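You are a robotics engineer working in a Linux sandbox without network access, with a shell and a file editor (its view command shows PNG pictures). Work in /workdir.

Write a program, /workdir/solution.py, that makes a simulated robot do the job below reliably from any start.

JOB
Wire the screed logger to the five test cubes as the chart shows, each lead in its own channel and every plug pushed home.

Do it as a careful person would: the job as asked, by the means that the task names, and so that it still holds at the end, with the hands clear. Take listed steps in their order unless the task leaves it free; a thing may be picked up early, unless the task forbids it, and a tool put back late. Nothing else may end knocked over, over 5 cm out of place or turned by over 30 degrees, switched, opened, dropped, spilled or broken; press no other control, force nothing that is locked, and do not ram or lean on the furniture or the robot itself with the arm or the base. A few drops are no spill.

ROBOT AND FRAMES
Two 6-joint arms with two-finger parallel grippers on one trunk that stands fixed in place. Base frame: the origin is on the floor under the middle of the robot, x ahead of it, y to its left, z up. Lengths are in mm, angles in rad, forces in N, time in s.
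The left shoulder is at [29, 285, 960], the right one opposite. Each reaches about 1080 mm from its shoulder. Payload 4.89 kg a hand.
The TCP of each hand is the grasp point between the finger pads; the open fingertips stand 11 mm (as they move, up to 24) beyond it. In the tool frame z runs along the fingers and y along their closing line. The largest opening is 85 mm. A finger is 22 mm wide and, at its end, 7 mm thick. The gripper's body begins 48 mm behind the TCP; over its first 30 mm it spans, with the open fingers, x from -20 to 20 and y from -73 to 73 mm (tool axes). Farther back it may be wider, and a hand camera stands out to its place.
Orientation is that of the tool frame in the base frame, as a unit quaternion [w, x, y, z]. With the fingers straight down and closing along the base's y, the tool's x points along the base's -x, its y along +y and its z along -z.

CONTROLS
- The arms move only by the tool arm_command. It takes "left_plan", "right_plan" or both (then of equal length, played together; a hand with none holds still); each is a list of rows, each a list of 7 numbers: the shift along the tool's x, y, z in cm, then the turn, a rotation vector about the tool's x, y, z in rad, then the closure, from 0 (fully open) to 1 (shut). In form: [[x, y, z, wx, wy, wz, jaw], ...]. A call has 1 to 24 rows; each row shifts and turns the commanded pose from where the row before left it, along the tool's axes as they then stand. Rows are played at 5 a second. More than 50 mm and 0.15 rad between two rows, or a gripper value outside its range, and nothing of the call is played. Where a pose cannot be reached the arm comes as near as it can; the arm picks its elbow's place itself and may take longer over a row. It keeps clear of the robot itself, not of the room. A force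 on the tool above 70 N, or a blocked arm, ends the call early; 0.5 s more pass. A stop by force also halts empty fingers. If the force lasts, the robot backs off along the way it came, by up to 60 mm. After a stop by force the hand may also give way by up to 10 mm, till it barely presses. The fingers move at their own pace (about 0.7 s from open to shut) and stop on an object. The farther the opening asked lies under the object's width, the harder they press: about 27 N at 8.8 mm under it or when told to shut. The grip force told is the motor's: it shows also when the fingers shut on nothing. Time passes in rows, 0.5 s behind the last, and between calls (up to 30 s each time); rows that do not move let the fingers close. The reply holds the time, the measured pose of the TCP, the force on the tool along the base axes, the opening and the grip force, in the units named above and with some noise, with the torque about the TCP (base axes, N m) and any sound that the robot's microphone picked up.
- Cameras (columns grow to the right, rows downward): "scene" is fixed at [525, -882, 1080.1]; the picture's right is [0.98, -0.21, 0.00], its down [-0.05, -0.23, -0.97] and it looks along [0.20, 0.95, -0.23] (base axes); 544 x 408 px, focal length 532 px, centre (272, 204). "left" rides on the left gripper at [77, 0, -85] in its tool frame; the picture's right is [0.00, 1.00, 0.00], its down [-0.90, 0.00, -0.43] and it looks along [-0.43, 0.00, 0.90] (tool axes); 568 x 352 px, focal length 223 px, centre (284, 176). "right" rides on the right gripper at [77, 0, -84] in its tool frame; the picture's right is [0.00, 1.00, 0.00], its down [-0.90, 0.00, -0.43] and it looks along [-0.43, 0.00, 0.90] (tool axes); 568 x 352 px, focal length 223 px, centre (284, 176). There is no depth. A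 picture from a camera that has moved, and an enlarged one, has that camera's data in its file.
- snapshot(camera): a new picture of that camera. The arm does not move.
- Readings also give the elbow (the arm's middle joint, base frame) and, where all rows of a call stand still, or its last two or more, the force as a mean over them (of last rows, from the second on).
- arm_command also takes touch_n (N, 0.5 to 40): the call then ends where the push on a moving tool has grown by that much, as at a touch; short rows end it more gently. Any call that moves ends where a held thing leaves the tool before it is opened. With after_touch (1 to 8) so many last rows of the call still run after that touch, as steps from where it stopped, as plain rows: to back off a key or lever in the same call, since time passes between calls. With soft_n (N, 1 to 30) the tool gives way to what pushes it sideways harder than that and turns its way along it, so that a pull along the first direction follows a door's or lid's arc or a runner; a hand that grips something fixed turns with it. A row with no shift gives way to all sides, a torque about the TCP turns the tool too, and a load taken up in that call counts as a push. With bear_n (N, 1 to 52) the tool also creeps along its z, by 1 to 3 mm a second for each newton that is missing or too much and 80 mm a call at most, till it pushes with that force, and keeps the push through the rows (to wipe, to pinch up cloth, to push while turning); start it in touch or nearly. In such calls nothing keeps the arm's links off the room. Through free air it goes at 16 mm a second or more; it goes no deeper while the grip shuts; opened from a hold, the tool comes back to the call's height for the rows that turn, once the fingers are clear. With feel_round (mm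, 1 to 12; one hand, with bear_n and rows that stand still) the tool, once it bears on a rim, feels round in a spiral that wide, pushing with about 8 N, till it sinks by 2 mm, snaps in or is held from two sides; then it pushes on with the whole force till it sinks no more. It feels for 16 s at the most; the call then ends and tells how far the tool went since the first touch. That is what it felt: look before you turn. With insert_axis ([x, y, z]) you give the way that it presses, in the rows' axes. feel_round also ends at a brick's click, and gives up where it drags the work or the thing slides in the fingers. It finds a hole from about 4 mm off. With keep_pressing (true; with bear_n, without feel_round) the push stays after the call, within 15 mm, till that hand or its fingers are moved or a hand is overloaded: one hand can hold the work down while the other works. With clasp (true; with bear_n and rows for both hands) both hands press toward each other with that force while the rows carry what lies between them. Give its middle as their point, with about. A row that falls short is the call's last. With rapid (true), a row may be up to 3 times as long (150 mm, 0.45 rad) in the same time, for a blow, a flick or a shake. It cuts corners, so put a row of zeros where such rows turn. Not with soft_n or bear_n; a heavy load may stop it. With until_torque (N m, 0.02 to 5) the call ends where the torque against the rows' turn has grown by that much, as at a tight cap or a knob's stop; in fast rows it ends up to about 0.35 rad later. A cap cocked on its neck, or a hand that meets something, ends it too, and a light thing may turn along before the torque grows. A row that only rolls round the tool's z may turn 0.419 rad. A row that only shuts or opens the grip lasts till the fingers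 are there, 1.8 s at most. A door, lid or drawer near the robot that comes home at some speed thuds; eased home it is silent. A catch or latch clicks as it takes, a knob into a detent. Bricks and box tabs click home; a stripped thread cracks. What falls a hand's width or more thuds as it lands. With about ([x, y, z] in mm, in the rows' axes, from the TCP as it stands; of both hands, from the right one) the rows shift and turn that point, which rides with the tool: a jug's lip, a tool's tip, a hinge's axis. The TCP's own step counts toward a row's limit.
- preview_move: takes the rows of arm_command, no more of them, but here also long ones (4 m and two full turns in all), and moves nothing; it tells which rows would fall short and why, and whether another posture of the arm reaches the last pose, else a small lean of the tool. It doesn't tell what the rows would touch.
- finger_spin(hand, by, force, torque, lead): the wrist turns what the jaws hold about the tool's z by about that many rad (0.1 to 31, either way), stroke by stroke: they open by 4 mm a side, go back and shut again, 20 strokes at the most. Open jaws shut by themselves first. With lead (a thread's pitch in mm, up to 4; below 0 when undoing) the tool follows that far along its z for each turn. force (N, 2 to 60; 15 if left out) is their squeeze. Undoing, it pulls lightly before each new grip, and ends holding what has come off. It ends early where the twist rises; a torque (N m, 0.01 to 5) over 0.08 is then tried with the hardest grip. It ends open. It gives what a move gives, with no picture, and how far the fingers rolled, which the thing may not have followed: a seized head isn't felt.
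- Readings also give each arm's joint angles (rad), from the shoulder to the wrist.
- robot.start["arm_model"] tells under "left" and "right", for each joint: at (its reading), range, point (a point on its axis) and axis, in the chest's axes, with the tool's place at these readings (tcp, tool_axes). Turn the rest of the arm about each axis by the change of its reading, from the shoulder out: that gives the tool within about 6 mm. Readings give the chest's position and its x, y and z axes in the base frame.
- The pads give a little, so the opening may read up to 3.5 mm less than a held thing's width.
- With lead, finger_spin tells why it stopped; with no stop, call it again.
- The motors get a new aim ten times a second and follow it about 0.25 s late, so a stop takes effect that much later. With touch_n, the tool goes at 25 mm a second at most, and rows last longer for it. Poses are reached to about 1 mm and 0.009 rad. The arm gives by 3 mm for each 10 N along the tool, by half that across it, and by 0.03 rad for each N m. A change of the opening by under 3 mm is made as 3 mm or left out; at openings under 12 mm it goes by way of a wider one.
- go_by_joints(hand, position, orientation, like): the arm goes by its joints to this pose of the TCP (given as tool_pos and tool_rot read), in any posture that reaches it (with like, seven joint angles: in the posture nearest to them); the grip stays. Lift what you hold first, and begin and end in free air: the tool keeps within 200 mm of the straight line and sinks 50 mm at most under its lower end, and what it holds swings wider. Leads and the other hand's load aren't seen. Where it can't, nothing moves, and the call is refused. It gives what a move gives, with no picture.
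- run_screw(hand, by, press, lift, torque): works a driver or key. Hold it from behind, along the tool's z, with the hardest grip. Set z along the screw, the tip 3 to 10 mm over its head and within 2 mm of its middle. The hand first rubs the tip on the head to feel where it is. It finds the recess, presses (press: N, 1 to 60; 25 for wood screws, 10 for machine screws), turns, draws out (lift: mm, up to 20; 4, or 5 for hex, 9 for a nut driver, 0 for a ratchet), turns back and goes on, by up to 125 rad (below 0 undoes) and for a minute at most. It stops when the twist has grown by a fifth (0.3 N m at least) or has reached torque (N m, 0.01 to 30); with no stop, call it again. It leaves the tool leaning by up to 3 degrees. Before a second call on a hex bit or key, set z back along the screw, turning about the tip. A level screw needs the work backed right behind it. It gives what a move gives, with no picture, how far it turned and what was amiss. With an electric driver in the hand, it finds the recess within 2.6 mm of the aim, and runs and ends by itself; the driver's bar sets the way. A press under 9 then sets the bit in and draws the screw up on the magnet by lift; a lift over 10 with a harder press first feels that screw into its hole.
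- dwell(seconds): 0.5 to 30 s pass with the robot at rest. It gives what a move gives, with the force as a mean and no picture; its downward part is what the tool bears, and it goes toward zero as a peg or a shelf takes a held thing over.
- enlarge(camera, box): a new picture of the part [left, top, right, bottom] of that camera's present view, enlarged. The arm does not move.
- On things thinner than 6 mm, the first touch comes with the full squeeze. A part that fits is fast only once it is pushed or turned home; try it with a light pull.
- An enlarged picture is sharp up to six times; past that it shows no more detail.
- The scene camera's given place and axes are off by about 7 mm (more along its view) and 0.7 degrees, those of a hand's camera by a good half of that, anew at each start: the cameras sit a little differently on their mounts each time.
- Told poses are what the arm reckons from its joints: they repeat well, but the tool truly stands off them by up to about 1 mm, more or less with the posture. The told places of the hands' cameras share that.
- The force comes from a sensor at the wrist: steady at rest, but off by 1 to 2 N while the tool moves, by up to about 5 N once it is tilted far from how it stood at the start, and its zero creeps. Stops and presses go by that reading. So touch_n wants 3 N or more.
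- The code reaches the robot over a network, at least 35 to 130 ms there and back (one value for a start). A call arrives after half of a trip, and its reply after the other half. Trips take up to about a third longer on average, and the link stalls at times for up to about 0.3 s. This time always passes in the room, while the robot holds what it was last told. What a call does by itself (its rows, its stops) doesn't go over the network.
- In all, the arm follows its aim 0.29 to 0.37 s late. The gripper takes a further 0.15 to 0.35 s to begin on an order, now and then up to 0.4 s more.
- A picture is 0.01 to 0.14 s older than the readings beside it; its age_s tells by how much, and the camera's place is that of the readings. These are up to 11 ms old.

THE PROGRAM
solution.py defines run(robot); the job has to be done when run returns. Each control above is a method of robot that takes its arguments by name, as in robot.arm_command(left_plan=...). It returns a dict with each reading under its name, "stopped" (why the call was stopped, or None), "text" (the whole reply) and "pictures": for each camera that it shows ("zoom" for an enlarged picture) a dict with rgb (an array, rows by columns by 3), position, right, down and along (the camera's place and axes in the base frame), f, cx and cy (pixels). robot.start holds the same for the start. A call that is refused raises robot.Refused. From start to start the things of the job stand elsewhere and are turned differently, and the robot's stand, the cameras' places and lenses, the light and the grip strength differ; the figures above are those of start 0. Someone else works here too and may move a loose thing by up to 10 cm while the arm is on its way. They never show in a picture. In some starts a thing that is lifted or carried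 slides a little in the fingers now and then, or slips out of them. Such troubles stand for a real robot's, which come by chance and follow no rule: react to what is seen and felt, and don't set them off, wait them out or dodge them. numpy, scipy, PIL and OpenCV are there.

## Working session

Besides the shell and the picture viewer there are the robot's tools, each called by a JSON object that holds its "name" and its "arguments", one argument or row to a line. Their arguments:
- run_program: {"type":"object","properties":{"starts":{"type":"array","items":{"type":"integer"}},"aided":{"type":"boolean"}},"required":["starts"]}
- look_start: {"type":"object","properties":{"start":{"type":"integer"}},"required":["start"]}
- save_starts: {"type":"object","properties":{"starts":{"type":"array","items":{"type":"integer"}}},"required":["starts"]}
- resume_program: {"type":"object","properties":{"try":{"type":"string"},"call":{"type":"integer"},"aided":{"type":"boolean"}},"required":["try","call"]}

Start 0 reads:
t: 0.0
left_tool_pos: [531.9, 175.6, 1105.9]
left_tool_rot: [0.0, 0.0, 1.0, 0.0]
left_ft_force: [0.0, 0.0, 0.0]
left_torque: [0.0, 0.0, 0.0]
left_opening: 85.2
left_grip_force: 0.2
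left_joint angles: [0.222, 0.056, 0.0, 1.607, 1.663, 1.571, 0.223]
left_elbow: [81.9, 407.8, 1384.1]
right_tool_pos: [514.3, -223.2, 1117.2]
right_tool_rot: [0.001, 0.001, 1.0, 0.001]
right_ft_force: [0.0, 0.0, 0.0]
right_torque: [0.0, 0.0, 0.0]
right_opening: 85.2
right_grip_force: 0.1
right_joint angles: [0.134, -0.035, 0.0, 1.672, 1.637, 1.569, 0.136]
right_elbow: [44.0, -414.8, 1384.9]
chest position: [-0.0, -0.1, 960.1]
chest axes: [[1.0, -0.0004, 0.0], [0.0004, 1.0, 0.0], [0.0, 0.0, 1.0]]
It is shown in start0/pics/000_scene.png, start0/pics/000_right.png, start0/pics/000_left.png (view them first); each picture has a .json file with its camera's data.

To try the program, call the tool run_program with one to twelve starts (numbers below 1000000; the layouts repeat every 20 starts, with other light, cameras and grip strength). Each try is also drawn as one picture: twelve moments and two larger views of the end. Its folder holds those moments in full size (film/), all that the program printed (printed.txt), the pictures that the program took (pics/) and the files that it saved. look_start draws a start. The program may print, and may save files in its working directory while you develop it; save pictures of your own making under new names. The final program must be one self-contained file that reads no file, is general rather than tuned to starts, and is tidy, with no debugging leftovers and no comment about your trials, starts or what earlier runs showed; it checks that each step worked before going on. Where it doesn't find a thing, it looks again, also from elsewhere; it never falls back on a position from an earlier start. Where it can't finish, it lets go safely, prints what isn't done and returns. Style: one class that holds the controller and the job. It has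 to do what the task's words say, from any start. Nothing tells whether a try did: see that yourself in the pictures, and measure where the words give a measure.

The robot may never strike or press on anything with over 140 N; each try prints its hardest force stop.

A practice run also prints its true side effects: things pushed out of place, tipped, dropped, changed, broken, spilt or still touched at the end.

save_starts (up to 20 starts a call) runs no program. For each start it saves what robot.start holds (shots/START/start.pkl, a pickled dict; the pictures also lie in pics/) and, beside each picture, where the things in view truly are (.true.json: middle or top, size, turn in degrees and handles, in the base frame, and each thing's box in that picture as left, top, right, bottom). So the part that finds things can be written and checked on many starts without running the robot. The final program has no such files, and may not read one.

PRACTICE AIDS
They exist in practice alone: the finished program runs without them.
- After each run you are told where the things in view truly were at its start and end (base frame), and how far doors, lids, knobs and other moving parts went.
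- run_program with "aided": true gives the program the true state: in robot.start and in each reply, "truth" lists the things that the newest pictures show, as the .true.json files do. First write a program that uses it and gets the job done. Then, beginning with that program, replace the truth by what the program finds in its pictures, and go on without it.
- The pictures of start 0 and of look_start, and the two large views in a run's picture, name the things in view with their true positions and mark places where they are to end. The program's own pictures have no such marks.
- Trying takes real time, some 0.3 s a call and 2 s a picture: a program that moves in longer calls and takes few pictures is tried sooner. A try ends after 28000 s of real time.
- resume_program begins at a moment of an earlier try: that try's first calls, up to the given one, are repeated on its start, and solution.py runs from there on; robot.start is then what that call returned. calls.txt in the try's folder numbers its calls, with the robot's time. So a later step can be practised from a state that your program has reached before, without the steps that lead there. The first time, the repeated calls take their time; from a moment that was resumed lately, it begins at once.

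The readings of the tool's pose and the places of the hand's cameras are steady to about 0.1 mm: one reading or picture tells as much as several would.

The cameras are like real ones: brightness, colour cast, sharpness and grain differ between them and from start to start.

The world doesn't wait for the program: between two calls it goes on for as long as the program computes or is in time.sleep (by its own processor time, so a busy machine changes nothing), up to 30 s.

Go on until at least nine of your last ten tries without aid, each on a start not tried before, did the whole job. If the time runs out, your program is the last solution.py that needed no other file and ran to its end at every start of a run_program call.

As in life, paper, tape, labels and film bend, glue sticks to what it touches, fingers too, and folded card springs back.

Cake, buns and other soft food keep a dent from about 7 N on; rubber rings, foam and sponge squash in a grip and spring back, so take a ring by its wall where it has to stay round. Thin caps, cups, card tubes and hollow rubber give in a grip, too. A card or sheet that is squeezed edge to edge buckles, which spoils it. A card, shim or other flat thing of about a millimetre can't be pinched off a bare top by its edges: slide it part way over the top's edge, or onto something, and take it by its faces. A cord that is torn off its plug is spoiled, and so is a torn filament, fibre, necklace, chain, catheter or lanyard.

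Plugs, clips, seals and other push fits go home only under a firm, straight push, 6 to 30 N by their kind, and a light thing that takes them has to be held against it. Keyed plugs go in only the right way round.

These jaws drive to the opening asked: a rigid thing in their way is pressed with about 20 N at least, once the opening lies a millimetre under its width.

```bash
cd /workdir && ls -laR . | head -50 && cat start0/pics/*.json; nproc; free -g; python3 -V; pip list 2>/dev/null
```

```text
.:
total 16
drwxr-xr-x  4 agent agent 4096 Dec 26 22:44 .
drwxr-xr-x 22 root  root  4096 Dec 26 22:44 ..
drwxr-xr-x  2 agent agent 4096 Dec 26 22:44 pics
drwxr-xr-x  3 agent agent 4096 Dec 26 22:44 start0

./pics:
total 8
drwxr-xr-x 2 agent agent 4096 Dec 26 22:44 .
drwxr-xr-x 4 agent agent 4096 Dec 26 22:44 ..

./start0:
total 12
drwxr-xr-x 3 agent agent 4096 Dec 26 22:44 .
drwxr-xr-x 4 agent agent 4096 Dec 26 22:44 ..
drwxr-xr-x 2 agent agent 4096 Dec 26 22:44 pics

./start0/pics:
total 916
drwxr-xr-x 2 agent agent   4096 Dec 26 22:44 .
drwxr-xr-x 3 agent agent   4096 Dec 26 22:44 ..
-rw-r--r-- 1 agent agent    195 Jan  1  1970 000_left.json
-rw-r--r-- 1 agent agent 261360 Jan  1  1970 000_left.png
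-rw-r--r-- 1 agent agent    195 Jan  1  1970 000_right.json
-rw-r--r-- 1 agent agent 315441 Jan  1  1970 000_right.png
-rw-r--r-- 1 agent agent    196 Jan  1  1970 000_scene.json
-rw-r--r-- 1 agent agent 333907 Jan  1  1970 000_scene.png
{"position": [455.7, 175.9, 1190.3], "right": [-0.0001, 1.0, -0.0004], "down": [0.9025, 0.0004, 0.4308], "along": [0.4308, -0.0003, -0.9025], "f": 222.7, "cx": 284.0, "cy": 176.0, "age_s": 0.038}{"position": [436.4, -223.9, 1201.6], "right": [0.0012, 1.0, 0.0005], "down": [0.9015, -0.0012, 0.4327], "along": [0.4327, -0.0001, -0.9015], "f": 222.7, "cx": 284.0, "cy": 176.0, "age_s": 0.042}{"position": [525.0, -882.0, 1080.1], "right": [0.9787, -0.2052, 0.0], "down": [-0.048, -0.2287, -0.9723], "along": [0.1996, 0.9516, -0.2337], "f": 531.5, "cx": 272.0, "cy": 204.0, "age_s": 0.035}2
               total        used        free      shared  buff/cache   available
Mem:               3           0           3           0           0           3
Swap:              0           0           0
Python 3.13.15
```

View /workdir/start0/pics/000_scene.png

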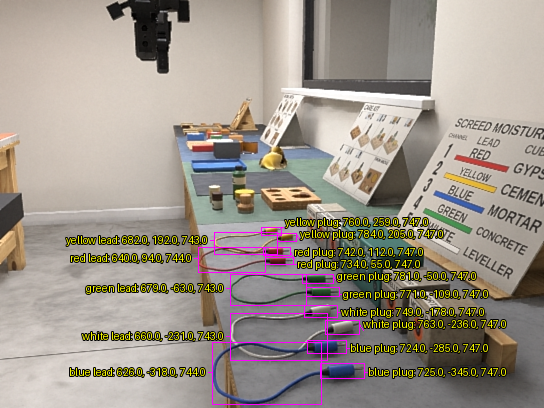

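View /workdir/start0/pics/000_right.png

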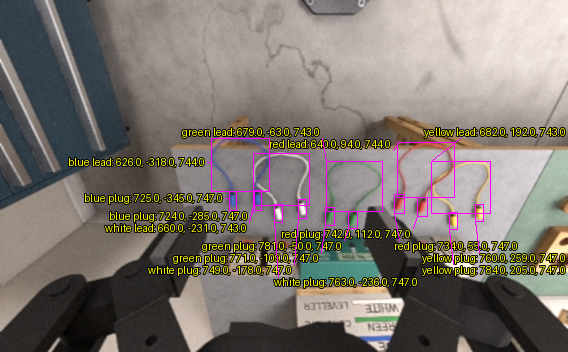

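View /workdir/start0/pics/000_left.png

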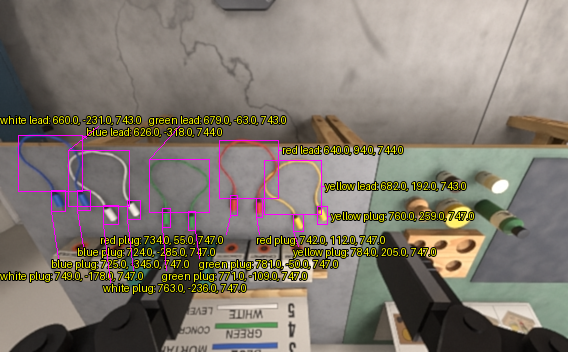

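{"name": "save_starts", "arguments": {
  "starts": [0,1,2,3,4,5,6,7,8,9,10,11,12,13,14,15,16,17,18,19]
}}

```text
shots/0: start.pkl, pics/000_scene.true.json, pics/000_right.true.json, pics/000_left.true.json
shots/1: start.pkl, pics/000_scene.true.json, pics/000_right.true.json, pics/000_left.true.json
shots/2: start.pkl, pics/000_scene.true.json, pics/000_right.true.json, pics/000_left.true.json
shots/3: start.pkl, pics/000_scene.true.json, pics/000_right.true.json, pics/000_left.true.json
shots/4: start.pkl, pics/000_scene.true.json, pics/000_right.true.json, pics/000_left.true.json
shots/5: start.pkl, pics/000_scene.true.json, pics/000_right.true.json, pics/000_left.true.json
shots/6: start.pkl, pics/000_scene.true.json, pics/000_right.true.json, pics/000_left.true.json
shots/7: start.pkl, pics/000_scene.true.json, pics/000_right.true.json, pics/000_left.true.json
shots/8: start.pkl, pics/000_scene.true.json, pics/000_right.true.json, pics/000_left.true.json
shots/9: start.pkl, pics/000_scene.true.json, pics/000_right.true.json, pics/000_left.true.json
shots/10: start.pkl, pics/000_scene.true.json, pics/000_right.true.json, pics/000_left.true.json
shots/11: start.pkl, pics/000_scene.true.json, pics/000_right.true.json, pics/000_left.true.json
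shots/12: start.pkl, pics/000_scene.true.json, pics/000_right.true.json, pics/000_left.true.json
shots/13: start.pkl, pics/000_scene.true.json, pics/000_right.true.json, pics/000_left.true.json
shots/14: start.pkl, pics/000_scene.true.json, pics/000_right.true.json, pics/000_left.true.json
shots/15: start.pkl, pics/000_scene.true.json, pics/000_right.true.json, pics/000_left.true.json
shots/16: start.pkl, pics/000_scene.true.json, pics/000_right.true.json, pics/000_left.true.json
shots/17: start.pkl, pics/000_scene.true.json, pics/000_right.true.json, pics/000_left.true.json
shots/18: start.pkl, pics/000_scene.true.json, pics/000_right.true.json, pics/000_left.true.json
shots/19: start.pkl, pics/000_scene.true.json, pics/000_right.true.json, pics/000_left.true.json
```

{"name": "look_start", "arguments": {
  "start": 1
}}

```text
t: 0.0
left_tool_pos: [574.1, 192.8, 1104.7]
left_tool_rot: [0.0, 0.0, 1.0, 0.0]
left_ft_force: [0.0, 0.0, 0.0]
left_torque: [0.0, 0.0, 0.0]
left_opening: 85.1
left_grip_force: 0.0
left_joint angles: [0.175, 0.131, 0.0, 1.529, 1.658, 1.571, 0.175]
left_elbow: [113.0, 402.9, 1380.9]
right_tool_pos: [529.5, -183.4, 1067.0]
right_tool_rot: [0.0, 0.0, 1.0, 0.0]
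right_ft_force: [0.0, 0.0, 0.0]
right_torque: [0.0, 0.0, 0.0]
right_opening: 85.1
right_grip_force: 0.0
right_joint angles: [0.209, 0.056, 0.0, 1.707, 1.763, 1.571, 0.209]
right_elbow: [81.9, -407.9, 1384.0]
chest position: [0.0, -0.1, 959.8]
chest axes: [[1.0, 0.0, 0.0], [0.0, 1.0, 0.0], [0.0, 0.0, 1.0]]
pictures: runs/002_start1/pics/000_scene.png, runs/002_start1/pics/000_right.png, runs/002_start1/pics/000_left.png
```

```bash
cd /workdir && ls shots/0 shots/0/pics; cat shots/0/pics/000_scene.true.json; echo; cat shots/0/pics/000_left.true.json; echo; python3 -c "
import pickle
d=pickle.load(open('shots/0/start.pkl','rb'))
for k,v in d.items():
    if k!='pictures': print(k, v)
for k,v in d['pictures'].items(): print(k, {a:b for a,b in v.items() if a!='rgb'})
"; python3 -c "import cv2,scipy,numpy,PIL;print(cv2.__version__,scipy.__version__,numpy.__version__,PIL.__version__)"; fc-list | head; python3 -c "import matplotlib; print(matplotlib.__version__)"; python3 -c "import torch"; python3 -c "import sklearn"; which gcc g++ cc
```

```text
shots/0:
pics
start.pkl

shots/0/pics:
000_left.json
000_left.png
000_left.true.json
000_right.json
000_right.png
000_right.true.json
000_scene.json
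000_scene.png
000_scene.true.json
{"time_s": 0.0, "things": [{"name": "red lead", "centre": [640.0, 94.0, 744.0], "corners": [[639.0, 35.0, 742.0], [717.0, 113.0, 747.0], [634.0, 154.0, 746.0], [585.0, 78.0, 741.0]], "top_z": 747.0, "box": [198, 247, 265, 272]}, {"name": "red plug", "centre": [742.0, 112.0, 747.0], "size": [14.0, 14.0, 54.0], "yaw": -93.0, "tilt": 89, "foot_top_z": [739.0, 755.0], "box": [263, 247, 290, 255]}, {"name": "red plug", "centre": [734.0, 55.0, 747.0], "size": [14.0, 14.0, 54.0], "yaw": -98.0, "tilt": 90, "foot_top_z": [740.0, 754.0], "box": [265, 257, 293, 264]}, {"name": "yellow lead", "centre": [682.0, 192.0, 743.0], "corners": [[675.0, 130.0, 742.0], [761.0, 195.0, 747.0], [737.0, 249.0, 747.0], [630.0, 226.0, 742.0]], "top_z": 747.0, "box": [214, 232, 277, 254]}, {"name": "yellow plug", "centre": [760.0, 259.0, 747.0], "size": [14.0, 14.0, 54.0], "yaw": -66.0, "tilt": 90, "foot_top_z": [740.0, 754.0], "box": [261, 227, 281, 235]}, {"name": "yellow plug", "centre": [784.0, 205.0, 747.0], "size": [14.0, 14.0, 54.0], "yaw": -67.0, "tilt": 90, "foot_top_z": [740.0, 754.0], "box": [277, 233, 296, 241]}, {"name": "blue lead", "centre": [626.0, -318.0, 744.0], "corners": [[597.0, -373.0, 742.0], [700.0, -345.0, 747.0], [699.0, -287.0, 747.0], [593.0, -269.0, 744.0]], "top_z": 747.0, "box": [212, 342, 321, 404]}, {"name": "blue plug", "centre": [724.0, -285.0, 747.0], "size": [14.0, 14.0, 54.0], "yaw": -87.0, "tilt": 89, "foot_top_z": [739.0, 755.0], "box": [307, 340, 346, 353]}, {"name": "blue plug", "centre": [725.0, -345.0, 747.0], "size": [14.0, 14.0, 54.0], "yaw": -89.0, "tilt": 90, "foot_top_z": [740.0, 754.0], "box": [320, 363, 364, 378]}, {"name": "green lead", "centre": [679.0, -63.0, 743.0], "corners": [[746.0, -105.0, 747.0], [756.0, -46.0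, 747.0], [657.0, -5.0, 742.0], [635.0, -105.0, 742.0]], "top_z": 747.0, "box": [230, 274, 306, 305]}, {"name": "green plug", "centre": [781.0, -50.0, 747.0], "size": [14.0, 14.0, 54.0], "yaw": -99.0, "tilt": 90, "foot_top_z": [740.0, 754.0], "box": [302, 274, 333, 283]}, {"name": "green plug", "centre": [771.0, -109.0, 747.0], "size": [14.0, 14.0, 54.0], "yaw": -99.0, "tilt": 90, "foot_top_z": [740.0, 754.0], "box": [306, 287, 339, 296]}, {"name": "white lead", "centre": [660.0, -231.0, 743.0], "corners": [[684.0, -284.0, 742.0], [724.0, -184.0, 747.0], [627.0, -174.0, 742.0], [622.0, -272.0, 742.0]], "top_z": 747.0, "box": [230, 313, 327, 360]}, {"name": "white plug", "centre": [749.0, -178.0, 747.0], "size": [14.0, 14.0, 54.0], "yaw": -76.0, "tilt": 90, "foot_top_z": [740.0, 754.0], "box": [304, 305, 337, 317]}, {"name": "white plug", "centre": [763.0, -236.0, 747.0], "size": [14.0, 14.0, 54.0], "yaw": -76.0, "tilt": 90, "foot_top_z": [740.0, 754.0], "box": [325, 320, 359, 334]}]}
{"time_s": 0.0, "things": [{"name": "red lead", "centre": [640.0, 94.0, 744.0], "corners": [[639.0, 35.0, 742.0], [717.0, 113.0, 747.0], [634.0, 154.0, 746.0], [585.0, 78.0, 741.0]], "top_z": 747.0, "box": [219, 140, 278, 198]}, {"name": "red plug", "centre": [742.0, 112.0, 747.0], "size": [14.0, 14.0, 54.0], "yaw": -93.0, "tilt": 89, "foot_top_z": [739.0, 755.0], "box": [256, 198, 262, 217]}, {"name": "red plug", "centre": [734.0, 55.0, 747.0], "size": [14.0, 14.0, 54.0], "yaw": -98.0, "tilt": 90, "foot_top_z": [740.0, 754.0], "box": [230, 195, 237, 215]}, {"name": "yellow lead", "centre": [682.0, 192.0, 743.0], "corners": [[675.0, 130.0, 742.0], [761.0, 195.0, 747.0], [737.0, 249.0, 747.0], [630.0, 226.0, 742.0]], "top_z": 747.0, "box": [264, 160, 321, 214]}, {"name": "yellow plug", "centre":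 [760.0, 259.0, 747.0], "size": [14.0, 14.0, 54.0], "yaw": -66.0, "tilt": 90, "foot_top_z": [740.0, 754.0], "box": [317, 206, 327, 224]}, {"name": "yellow plug", "centre": [784.0, 205.0, 747.0], "size": [14.0, 14.0, 54.0], "yaw": -67.0, "tilt": 90, "foot_top_z": [740.0, 754.0], "box": [293, 214, 303, 231]}, {"name": "blue lead", "centre": [626.0, -318.0, 744.0], "corners": [[597.0, -373.0, 742.0], [700.0, -345.0, 747.0], [699.0, -287.0, 747.0], [593.0, -269.0, 744.0]], "top_z": 747.0, "box": [18, 135, 82, 191]}, {"name": "blue plug", "centre": [724.0, -285.0, 747.0], "size": [14.0, 14.0, 54.0], "yaw": -87.0, "tilt": 89, "foot_top_z": [739.0, 755.0], "box": [77, 190, 90, 210]}, {"name": "blue plug", "centre": [725.0, -345.0, 747.0], "size": [14.0, 14.0, 54.0], "yaw": -89.0, "tilt": 90, "foot_top_z": [740.0, 754.0], "box": [51, 190, 65, 211]}, {"name": "green lead", "centre": [679.0, -63.0, 743.0], "corners": [[746.0, -105.0, 747.0], [756.0, -46.0, 747.0], [657.0, -5.0, 742.0], [635.0, -105.0, 742.0]], "top_z": 747.0, "box": [149, 159, 209, 212]}, {"name": "green plug", "centre": [781.0, -50.0, 747.0], "size": [14.0, 14.0, 54.0], "yaw": -99.0, "tilt": 90, "foot_top_z": [740.0, 754.0], "box": [188, 211, 195, 230]}, {"name": "green plug", "centre": [771.0, -109.0, 747.0], "size": [14.0, 14.0, 54.0], "yaw": -99.0, "tilt": 90, "foot_top_z": [740.0, 754.0], "box": [162, 208, 170, 227]}, {"name": "white lead", "centre": [660.0, -231.0, 743.0], "corners": [[684.0, -284.0, 742.0], [724.0, -184.0, 747.0], [627.0, -174.0, 742.0], [622.0, -272.0, 742.0]], "top_z": 747.0, "box": [68, 150, 129, 206]}, {"name": "white plug", "centre": [749.0, -178.0, 747.0], "size": [14.0, 14.0, 54.0], "yaw": -76.0, "tilt": 90, "foot_top_z": [740.0, 754.0], "box": [127, 200, 140, 219]}, {"name": "white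 plug", "centre": [763.0, -236.0, 747.0], "size": [14.0, 14.0, 54.0], "yaw": -76.0, "tilt": 90, "foot_top_z": [740.0, 754.0], "box": [103, 205, 118, 224]}]}
stopped None
text t: 0.0
left_tool_pos: [531.9, 175.6, 1105.9]
left_tool_rot: [0.0, 0.0, 1.0, 0.0]
left_ft_force: [0.0, 0.0, 0.0]
left_torque: [0.0, 0.0, 0.0]
left_opening: 85.2
left_grip_force: 0.2
left_joint angles: [0.222, 0.056, 0.0, 1.607, 1.663, 1.571, 0.223]
left_elbow: [81.9, 407.8, 1384.1]
right_tool_pos: [514.3, -223.2, 1117.2]
right_tool_rot: [0.001, 0.001, 1.0, 0.001]
right_ft_force: [0.0, 0.0, 0.0]
right_torque: [0.0, 0.0, 0.0]
right_opening: 85.2
right_grip_force: 0.1
right_joint angles: [0.134, -0.035, 0.0, 1.672, 1.637, 1.569, 0.136]
right_elbow: [44.0, -414.8, 1384.9]
chest position: [-0.0, -0.1, 960.1]
chest axes: [[1.0, -0.0004, 0.0], [0.0004, 1.0, 0.0], [0.0, 0.0, 1.0]]
t 0.0
left_tool_pos [531.9, 175.6, 1105.9]
left_tool_rot [0.0, 0.0, 1.0, 0.0]
left_ft_force [0.0, 0.0, 0.0]
left_torque [0.0, 0.0, 0.0]
left_opening 85.2
left_grip_force 0.2
left_joint angles [0.222, 0.056, 0.0, 1.607, 1.663, 1.571, 0.223]
left_elbow [81.9, 407.8, 1384.1]
right_tool_pos [514.3, -223.2, 1117.2]
right_tool_rot [0.001, 0.001, 1.0, 0.001]
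right_ft_force [0.0, 0.0, 0.0]
right_torque [0.0, 0.0, 0.0]
right_opening 85.2
right_grip_force 0.1
right_joint angles [0.134, -0.035, 0.0, 1.672, 1.637, 1.569, 0.136]
right_elbow [44.0, -414.8, 1384.9]
chest position [-0.0, -0.1, 960.1]
chest axes [[1.0, -0.0004, 0.0], [0.0004, 1.0, 0.0], [0.0, 0.0, 1.0]]
arm_model {'left': {'at': [0.22235, 0.05637, 0.0, 1.6071, 1.66278, 1.57097, 0.22288], 'range': [[-2.96706, 2.96706], [-1.65806, 1.95477], [0.0, 0.0], [0.03491, 2.86234], [-1.15192, 4.76475], [-2.96706, 2.96706], [-3.05433, 3.05433]], 'point': [[60.0, 420.0, 0.0], [29.6, 285.4, 0.0], [29.6, 285.4, 0.0], [81.8, 407.9, 424.3], [462.5, 321.8, 388.0], [434.5, 197.9, 388.0], [532.0, 175.9, 288.0]], 'axis': [[0.0, 0.0, -1.0], [0.2206, 0.9754, 0.0], [0.0, 0.0, 0.0], [0.2206, 0.9754, 0.0], [-0.2206, -0.9754, 0.0], [0.9754, -0.2206, -0.0008], [0.0007, -0.0004, 1.0]], 'slides': [False, False, False, False, False, False, False], 'tcp': [531.9, 176.0, 145.9], 'tool_axes': [[-1.0, -0.0005, 0.0007], [-0.0005, 1.0, 0.0004], [-0.0007, 0.0004, -1.0]]}, 'right': {'at': [0.13474, -0.03508, 0.0, 1.67133, 1.63782, 1.56957, 0.13544], 'range': [[-2.96706, 2.96706], [-1.65806, 1.95477], [0.0, 0.0], [0.03491, 2.86234], [-1.15192, 4.76475], [-2.96706, 2.96706], [-3.05433, 3.05433]], 'point': [[60.0, -420.0, 0.0], [41.5, -283.3, 0.0], [41.5, -283.3, 0.0], [44.3, -415.1, 424.7], [431.9, -362.5, 399.1], [414.8, -236.7, 399.1], [514.1, -223.1, 299.3]], 'axis': [[0.0, 0.0, 1.0], [-0.1344, 0.9909, 0.0], [0.0, 0.0, 0.0], [-0.1344, 0.9909, 0.0], [0.1344, -0.9909, 0.0], [-0.9909, -0.1344, -0.0017], [0.0016, 0.0014, -1.0]], 'slides': [False, False, False, False, False, False, False], 'tcp': [514.3, -222.9, 157.3], 'tool_axes': [[-1.0, 0.0006, -0.0016], [0.0006, 1.0, 0.0014], [0.0016, 0.0014, -1.0]]}}
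scene {'position': array([ 525. , -882. , 1080.1]), 'right': array([ 0.9787, -0.2052,  0.    ]), 'down': array([-0.048 , -0.2287, -0.9723]), 'along': array([ 0.1996,  0.9516, -0.2337]), 'f': 531.5, 'cx': 272.0, 'cy': 204.0, 'age_s': 0.035}
right {'position': array([ 436.4, -223.9, 1201.6]), 'right': array([1.2e-03, 1.0e+00, 5.0e-04]), 'down': array([ 0.9015, -0.0012,  0.4327]), 'along': array([ 4.327e-01, -1.000e-04, -9.015e-01]), 'f': 222.7, 'cx': 284.0, 'cy': 176.0, 'age_s': 0.042}
left {'position': array([ 455.7,  175.9, 1190.3]), 'right': array([-1.e-04,  1.e+00, -4.e-04]), 'down': array([9.025e-01, 4.000e-04, 4.308e-01]), 'along': array([ 4.308e-01, -3.000e-04, -9.025e-01]), 'f': 222.7, 'cx': 284.0, 'cy': 176.0, 'age_s': 0.038}
4.12.0 1.16.1 2.3.5 12.3.0bash: fc-list: command not found
Traceback (most recent call last):
  File "<string>", line 1, in <module>
    import matplotlib; print(matplotlib.__version__)
    ^^^^^^^^^^^^^^^^^
ModuleNotFoundError: No module named 'matplotlib'
Traceback (most recent call last):
  File "<string>", line 1, in <module>
    import torch
ModuleNotFoundError: No module named 'torch'
Traceback (most recent call last):
  File "<string>", line 1, in <module>
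    import sklearn
ModuleNotFoundError: No module named 'sklearn'
which: no gcc in (/usr/local/sbin:/usr/local/bin:/usr/sbin:/usr/bin:/sbin:/bin)
which: no g++ in (/usr/local/sbin:/usr/local/bin:/usr/sbin:/usr/bin:/sbin:/bin)
which: no cc in (/usr/local/sbin:/usr/local/bin:/usr/sbin:/usr/bin:/sbin:/bin)
```

```bash
cd /workdir && mkdir -p tmp && python3 -c "
from PIL import Image
for part in range(4):
    W=Image.new('RGB',(544*3,408*2))
    for i in range(6):
        s=part*6+i
        if s>19: break
        W.paste(Image.open(f'shots/{s}/pics/000_scene.png'),((i%3)*544,(i//3)*408))
    W.save(f'tmp/scenes{part}.png')
"
```

```text
(no output)
```

View /workdir/tmp/scenes0.png

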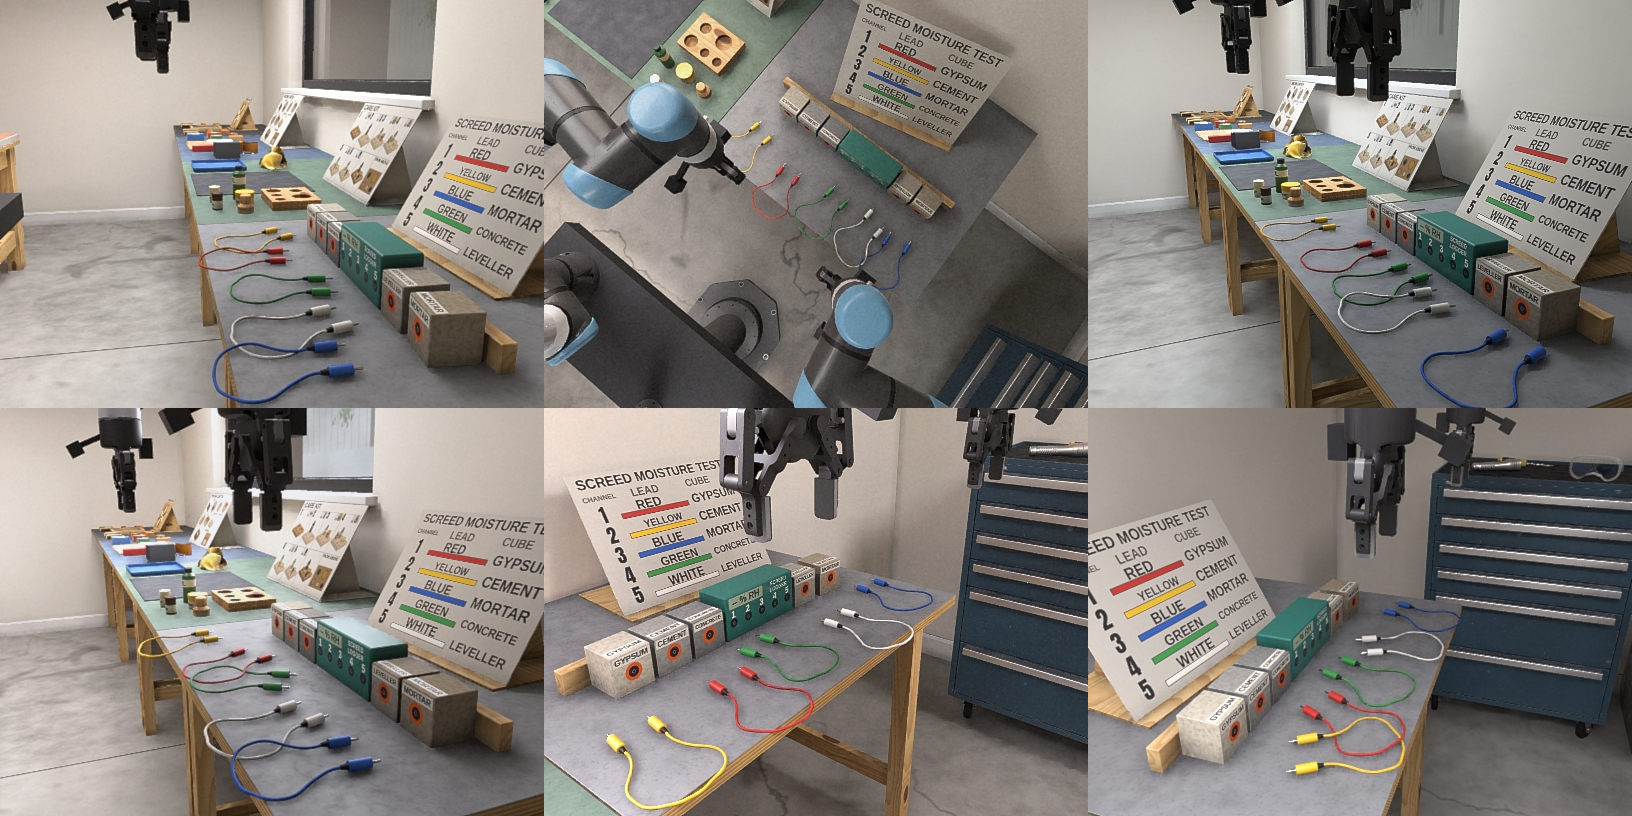

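View /workdir/tmp/scenes1.png

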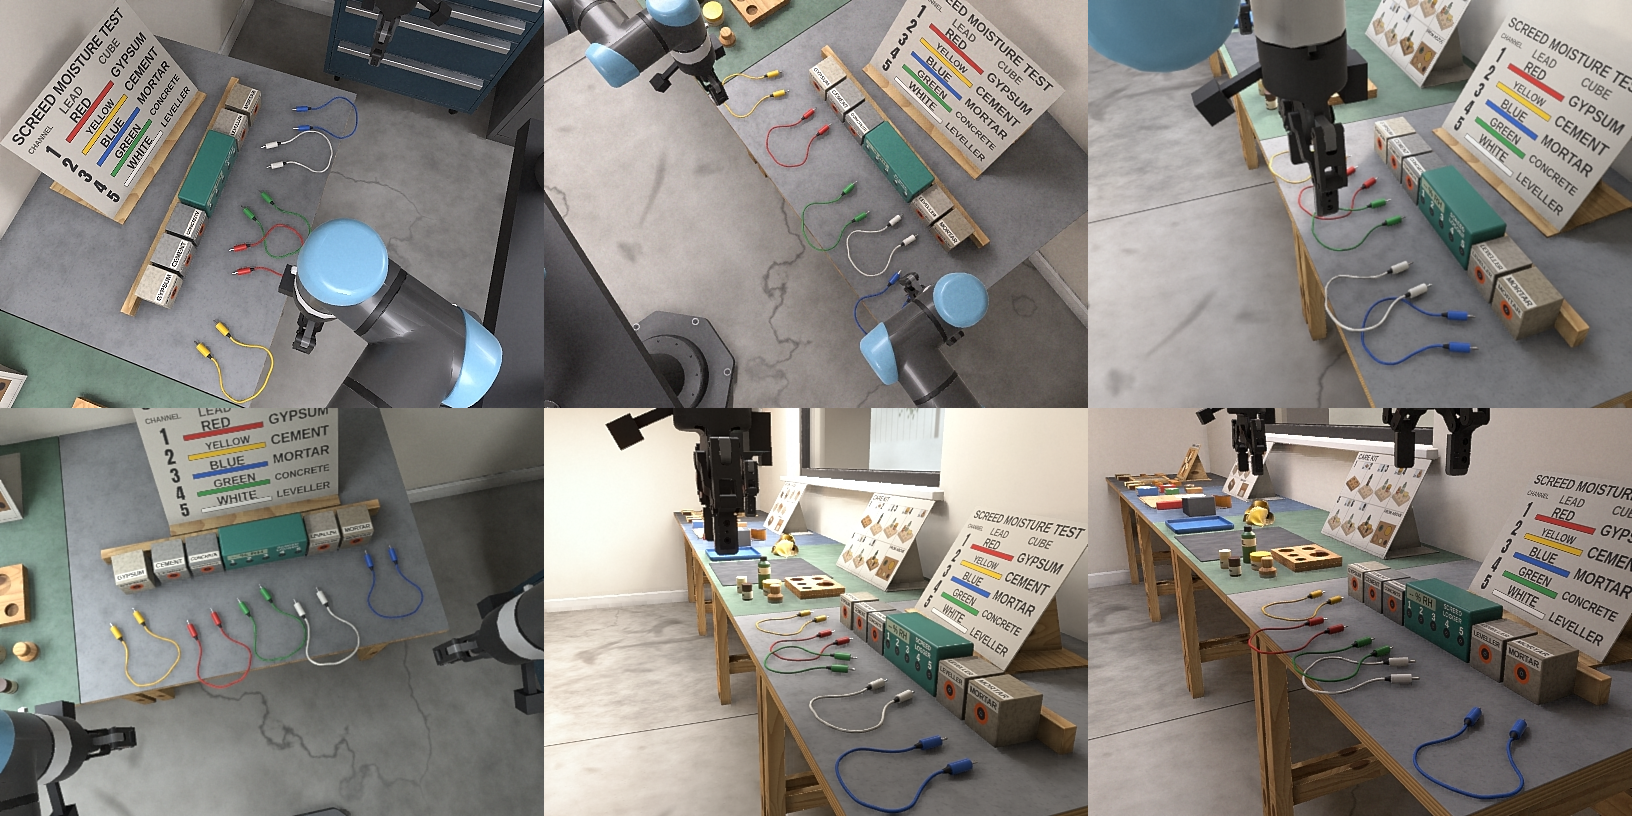

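View /workdir/tmp/scenes2.png

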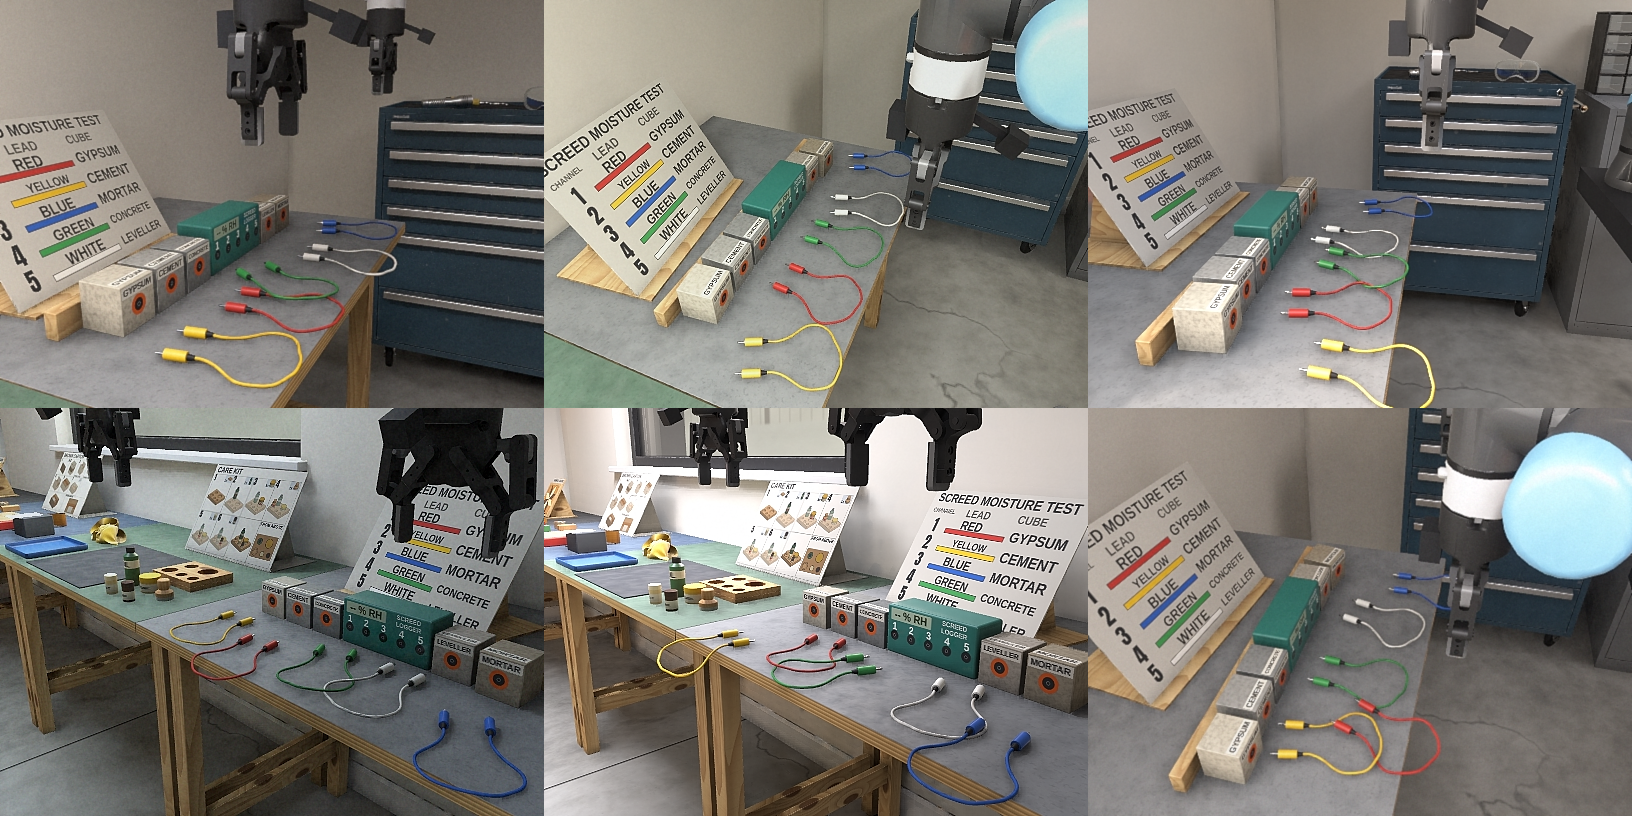

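View /workdir/tmp/scenes3.png

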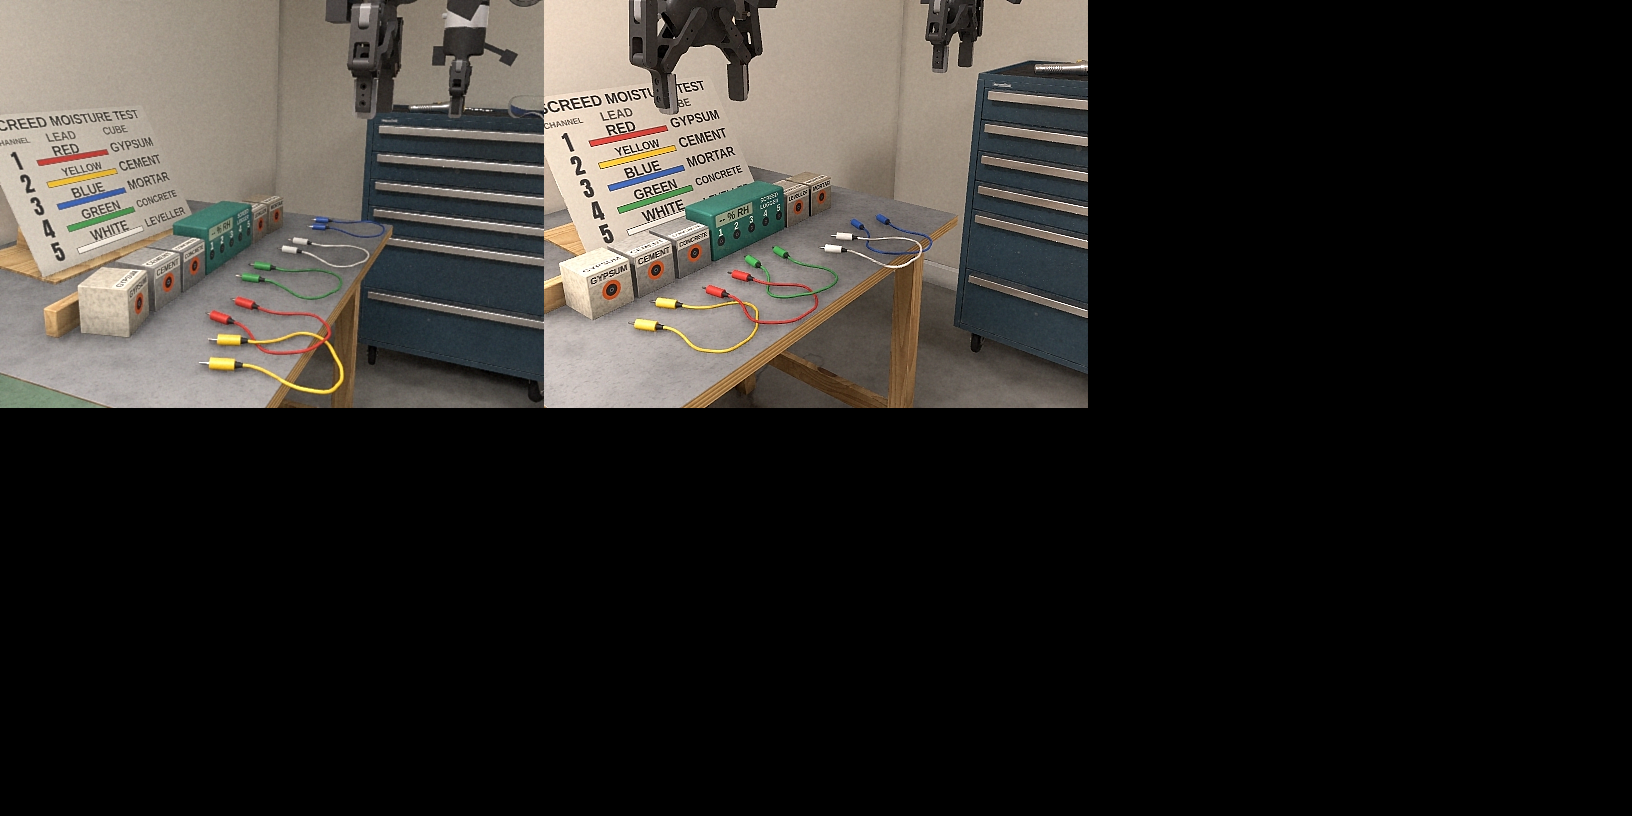

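```bash
cd /workdir && python3 -c "
import json,pickle,glob
for s in range(20):
    seen={}
    for c in ['scene','left','right']:
        for t in json.load(open(f'shots/{s}/pics/000_{c}.true.json'))['things']:
            seen[(t['name'],tuple(t.get('centre',t.get('top',[]))))]=t
    d=pickle.load(open(f'shots/{s}/start.pkl','rb'))
    print(s, d['left_tool_pos'], d['right_tool_pos'], d['pictures']['scene']['position'], d['pictures']['left']['f'], d['pictures']['right']['f'])
    print('   ', ' '.join(f\"{k[0][:2]}({k[1][0]:.0f},{k[1][1]:.0f},{k[1][2]:.0f},{t.get('yaw'):.0f})\" for k,t in sorted(seen.items(),key=lambda kv:-kv[0][1][1]) if 'plug' in k[0]), set(k[0] for k in seen if 'plug' not in k[0] and 'lead' not in k[0]))
"
```

```text
0 [531.9, 175.6, 1105.9] [514.3, -223.2, 1117.2] [ 525.  -882.  1080.1] 222.7 222.7
    ye(760,259,747,-66) ye(784,205,747,-67) re(742,112,747,-93) re(734,55,747,-98) gr(781,-50,747,-99) gr(771,-109,747,-99) wh(749,-178,747,-76) wh(763,-236,747,-76) bl(724,-285,747,-87) bl(725,-345,747,-89) set()
1 [574.1, 192.8, 1104.7] [529.5, -183.4, 1067.0] [ 562.3  -68.4 1816.9] 222.7 222.7
    ye(747,315,747,-101) ye(735,256,747,-101) re(685,161,747,-86) re(689,103,747,-86) gr(727,-4,747,-97) gr(720,-63,747,-97) wh(748,-143,747,-95) wh(718,-202,747,-97) bl(717,-234,747,-84) bl(735,-299,747,-85) {'cement cube'}
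2 [536.3, 164.4, 1106.4] [598.6, -231.5, 1085.8] [ 366.2 -764.6 1108.8] 222.7 222.7
    ye(745,343,747,-92) ye(743,283,747,-92) re(773,150,747,-84) re(779,90,747,-84) gr(781,9,747,-80) gr(792,-49,747,-80) wh(767,-100,747,-92) wh(762,-160,747,-95) bl(789,-264,747,-73) bl(807,-321,747,-73) {'mortar cube'}
3 [585.2, 241.7, 1036.4] [667.1, -252.3, 1042.1] [ 473.2 -797.6 1087.3] 222.7 222.7
    ye(740,333,747,-84) ye(746,275,747,-84) re(772,168,747,-61) re(808,111,747,-65) gr(807,21,747,-122) gr(772,-28,747,-122) wh(762,-111,747,-73) wh(780,-169,747,-73) bl(782,-239,747,-94) bl(779,-299,747,-94) {'mortar cube'}
4 [527.6, 188.8, 1077.6] [540.6, -312.9, 1039.6] [ 239.   535.8 1191. ] 222.7 222.7
    ye(791,253,747,-99) ye(782,194,747,-99) re(784,77,747,-98) re(776,18,747,-98) gr(825,-34,747,-82) gr(833,-93,747,-82) wh(777,-217,747,-89) wh(778,-277,747,-89) bl(825,-406,747,-100) bl(815,-465,747,-99) set()
5 [632.8, 333.9, 1083.8] [612.8, -189.8, 1070.1] [ 483.1  871.4 1235.9] 222.7 222.7
    ye(722,362,747,-55) ye(747,302,747,-56) re(768,236,747,-114) re(744,181,747,-113) gr(781,112,747,-106) gr(765,55,747,-106) wh(729,5,747,-63) wh(758,-48,747,-63) bl(750,-195,747,-102) bl(729,-250,747,-108) {'mortar cube'}
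6 [548.1, 117.6, 1082.9] [577.9, -406.8, 1065.8] [ 572.6  220.2 1737.4] 222.7 222.7
    ye(735,242,747,-112) ye(712,187,747,-112) re(714,50,747,-59) re(743,1,747,-57) gr(753,-89,747,-116) gr(727,-143,747,-117) wh(733,-235,747,-57) wh(766,-284,747,-57) bl(703,-361,747,-67) bl(726,-416,747,-67) {'mortar cube'}
7 [626.3, 327.5, 1061.9] [701.2, -297.5, 1032.4] [ 497.9 -222.9 2107.1] 222.7 222.7
    ye(824,411,747,-110) ye(804,355,747,-110) re(833,261,747,-86) re(838,202,747,-86) gr(793,36,747,-82) gr(772,-41,747,-96) wh(837,-100,747,-89) wh(834,-160,747,-95) bl(745,-212,747,-76) bl(759,-269,747,-76) {'mortar cube'}
8 [628.4, 240.1, 1075.7] [600.4, -299.9, 1099.7] [ 492.7 -717.3 1419.6] 222.7 222.7
    ye(793,276,747,-84) ye(799,216,747,-84) re(800,162,747,-63) re(827,109,747,-63) gr(818,38,747,-85) gr(826,-21,747,-84) wh(786,-139,747,-83) wh(792,-198,747,-82) bl(828,-269,747,-116) bl(802,-323,747,-116) {'felt buffer'}
9 [531.0, 324.0, 1076.6] [554.8, -243.0, 1077.1] [ 483.6   74.3 1739.7] 222.7 222.7
    ye(791,374,747,-65) ye(816,320,747,-65) re(761,205,747,-73) re(778,148,747,-73) gr(790,81,747,-68) gr(813,26,747,-68) wh(762,-43,747,-74) wh(778,-100,747,-74) bl(845,-229,747,-86) bl(848,-288,747,-86) set()
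10 [658.2, 337.1, 1021.4] [538.9, -153.3, 1036.6] [ 476.2 -661.2 1105.2] 222.7 222.7
    ye(823,465,747,-68) ye(845,410,747,-68) re(820,305,747,-70) re(840,248,747,-73) gr(808,165,747,-123) gr(782,113,747,-119) wh(816,31,747,-67) wh(840,-24,747,-67) bl(808,-159,747,-85) bl(814,-218,747,-85) {'gypsum cube'}
11 [701.6, 248.8, 1021.1] [687.1, -391.6, 1077.2] [ 349.9 -861.8 1117.2] 222.7 222.7
    ye(819,204,747,-71) ye(839,147,747,-71) re(749,47,747,-81) re(765,-8,747,-82) gr(780,-87,747,-78) gr(787,-137,747,-74) wh(790,-187,747,-114) wh(762,-240,747,-117) bl(784,-378,747,-60) bl(814,-429,747,-60) {'felt buffer'}
12 [624.1, 326.7, 1021.7] [639.3, -258.4, 1047.1] [ 401.   831.7 1076.1] 222.7 222.7
    ye(743,357,747,-82) ye(752,297,747,-82) re(739,209,747,-85) re(744,149,747,-85) gr(789,85,747,-122) gr(757,35,747,-122) wh(711,-37,747,-87) wh(714,-96,747,-87) bl(736,-212,747,-74) bl(753,-270,747,-74) {'gypsum cube'}
13 [568.8, 267.8, 1067.5] [565.8, -189.6, 1035.8] [ 521.3  745.9 1407.9] 222.7 222.7
    ye(776,404,747,-65) ye(801,350,747,-65) re(811,221,747,-96) re(805,161,747,-96) gr(810,71,747,-90) gr(809,11,747,-90) wh(784,-43,747,-71) wh(803,-100,747,-71) bl(804,-245,747,-69) bl(825,-301,747,-69) {'mortar cube'}
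14 [560.5, 244.2, 1059.2] [566.4, -316.1, 1110.8] [ 556.6  811.5 1179.3] 222.7 222.7
    ye(688,310,747,-95) ye(683,252,747,-95) re(753,184,747,-80) re(765,124,747,-82) gr(744,22,747,-106) gr(737,-34,747,-104) wh(775,-78,747,-98) wh(766,-137,747,-97) bl(692,-256,747,-73) bl(710,-312,747,-73) {'gypsum cube'}
15 [530.1, 181.4, 1059.9] [599.8, -357.0, 1034.5] [ 142.6 -622.2 1130.5] 222.7 222.7
    ye(808,257,747,-87) ye(811,198,747,-87) re(749,124,747,-78) re(761,67,747,-78) gr(813,-7,747,-66) gr(837,-62,747,-65) wh(836,-138,747,-87) wh(837,-198,747,-88) bl(760,-292,747,-61) bl(789,-344,747,-61) {'mortar cube'}
16 [664.9, 346.8, 1046.7] [534.6, -170.4, 1068.7] [ 169.5 -501.3 1085. ] 222.7 222.7
    ye(711,406,747,-102) ye(699,346,747,-102) re(812,278,747,-67) re(836,223,747,-67) gr(804,149,747,-113) gr(779,95,747,-114) wh(819,-18,747,-67) wh(843,-73,747,-67) bl(748,-134,747,-81) bl(757,-192,747,-81) {'gypsum cube'}
17 [545.8, 127.8, 1074.3] [620.3, -457.4, 1058.2] [ 556.4  588.6 1449.1] 222.7 222.7
    ye(784,130,747,-77) ye(792,72,747,-80) re(711,56,747,-109) re(681,1,747,-113) gr(777,-35,747,-94) gr(773,-95,747,-94) wh(770,-225,747,-103) wh(756,-283,747,-103) bl(684,-350,747,-90) bl(684,-408,747,-90) {'mortar cube'}
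18 [572.7, 247.9, 1060.0] [521.8, -284.9, 1025.4] [ 457.5  800.4 1087.5] 222.7 222.7
    ye(727,305,747,-72) ye(746,250,747,-71) re(787,196,747,-101) re(776,137,747,-101) gr(810,42,747,-86) gr(814,-18,747,-86) wh(801,-123,747,-91) wh(800,-183,747,-91) bl(798,-302,747,-79) bl(809,-361,747,-79) {'gypsum cube'}
19 [598.6, 259.4, 1078.5] [531.6, -177.9, 1079.4] [ 176.9  626.3 1160.5] 222.7 222.7
    ye(760,254,747,-65) ye(785,200,747,-65) re(753,131,747,-84) re(759,71,747,-84) gr(780,20,747,-104) gr(767,-37,747,-105) wh(700,-104,747,-69) wh(715,-161,747,-67) bl(731,-229,747,-116) bl(704,-283,747,-116) {'gypsum cube'}
```

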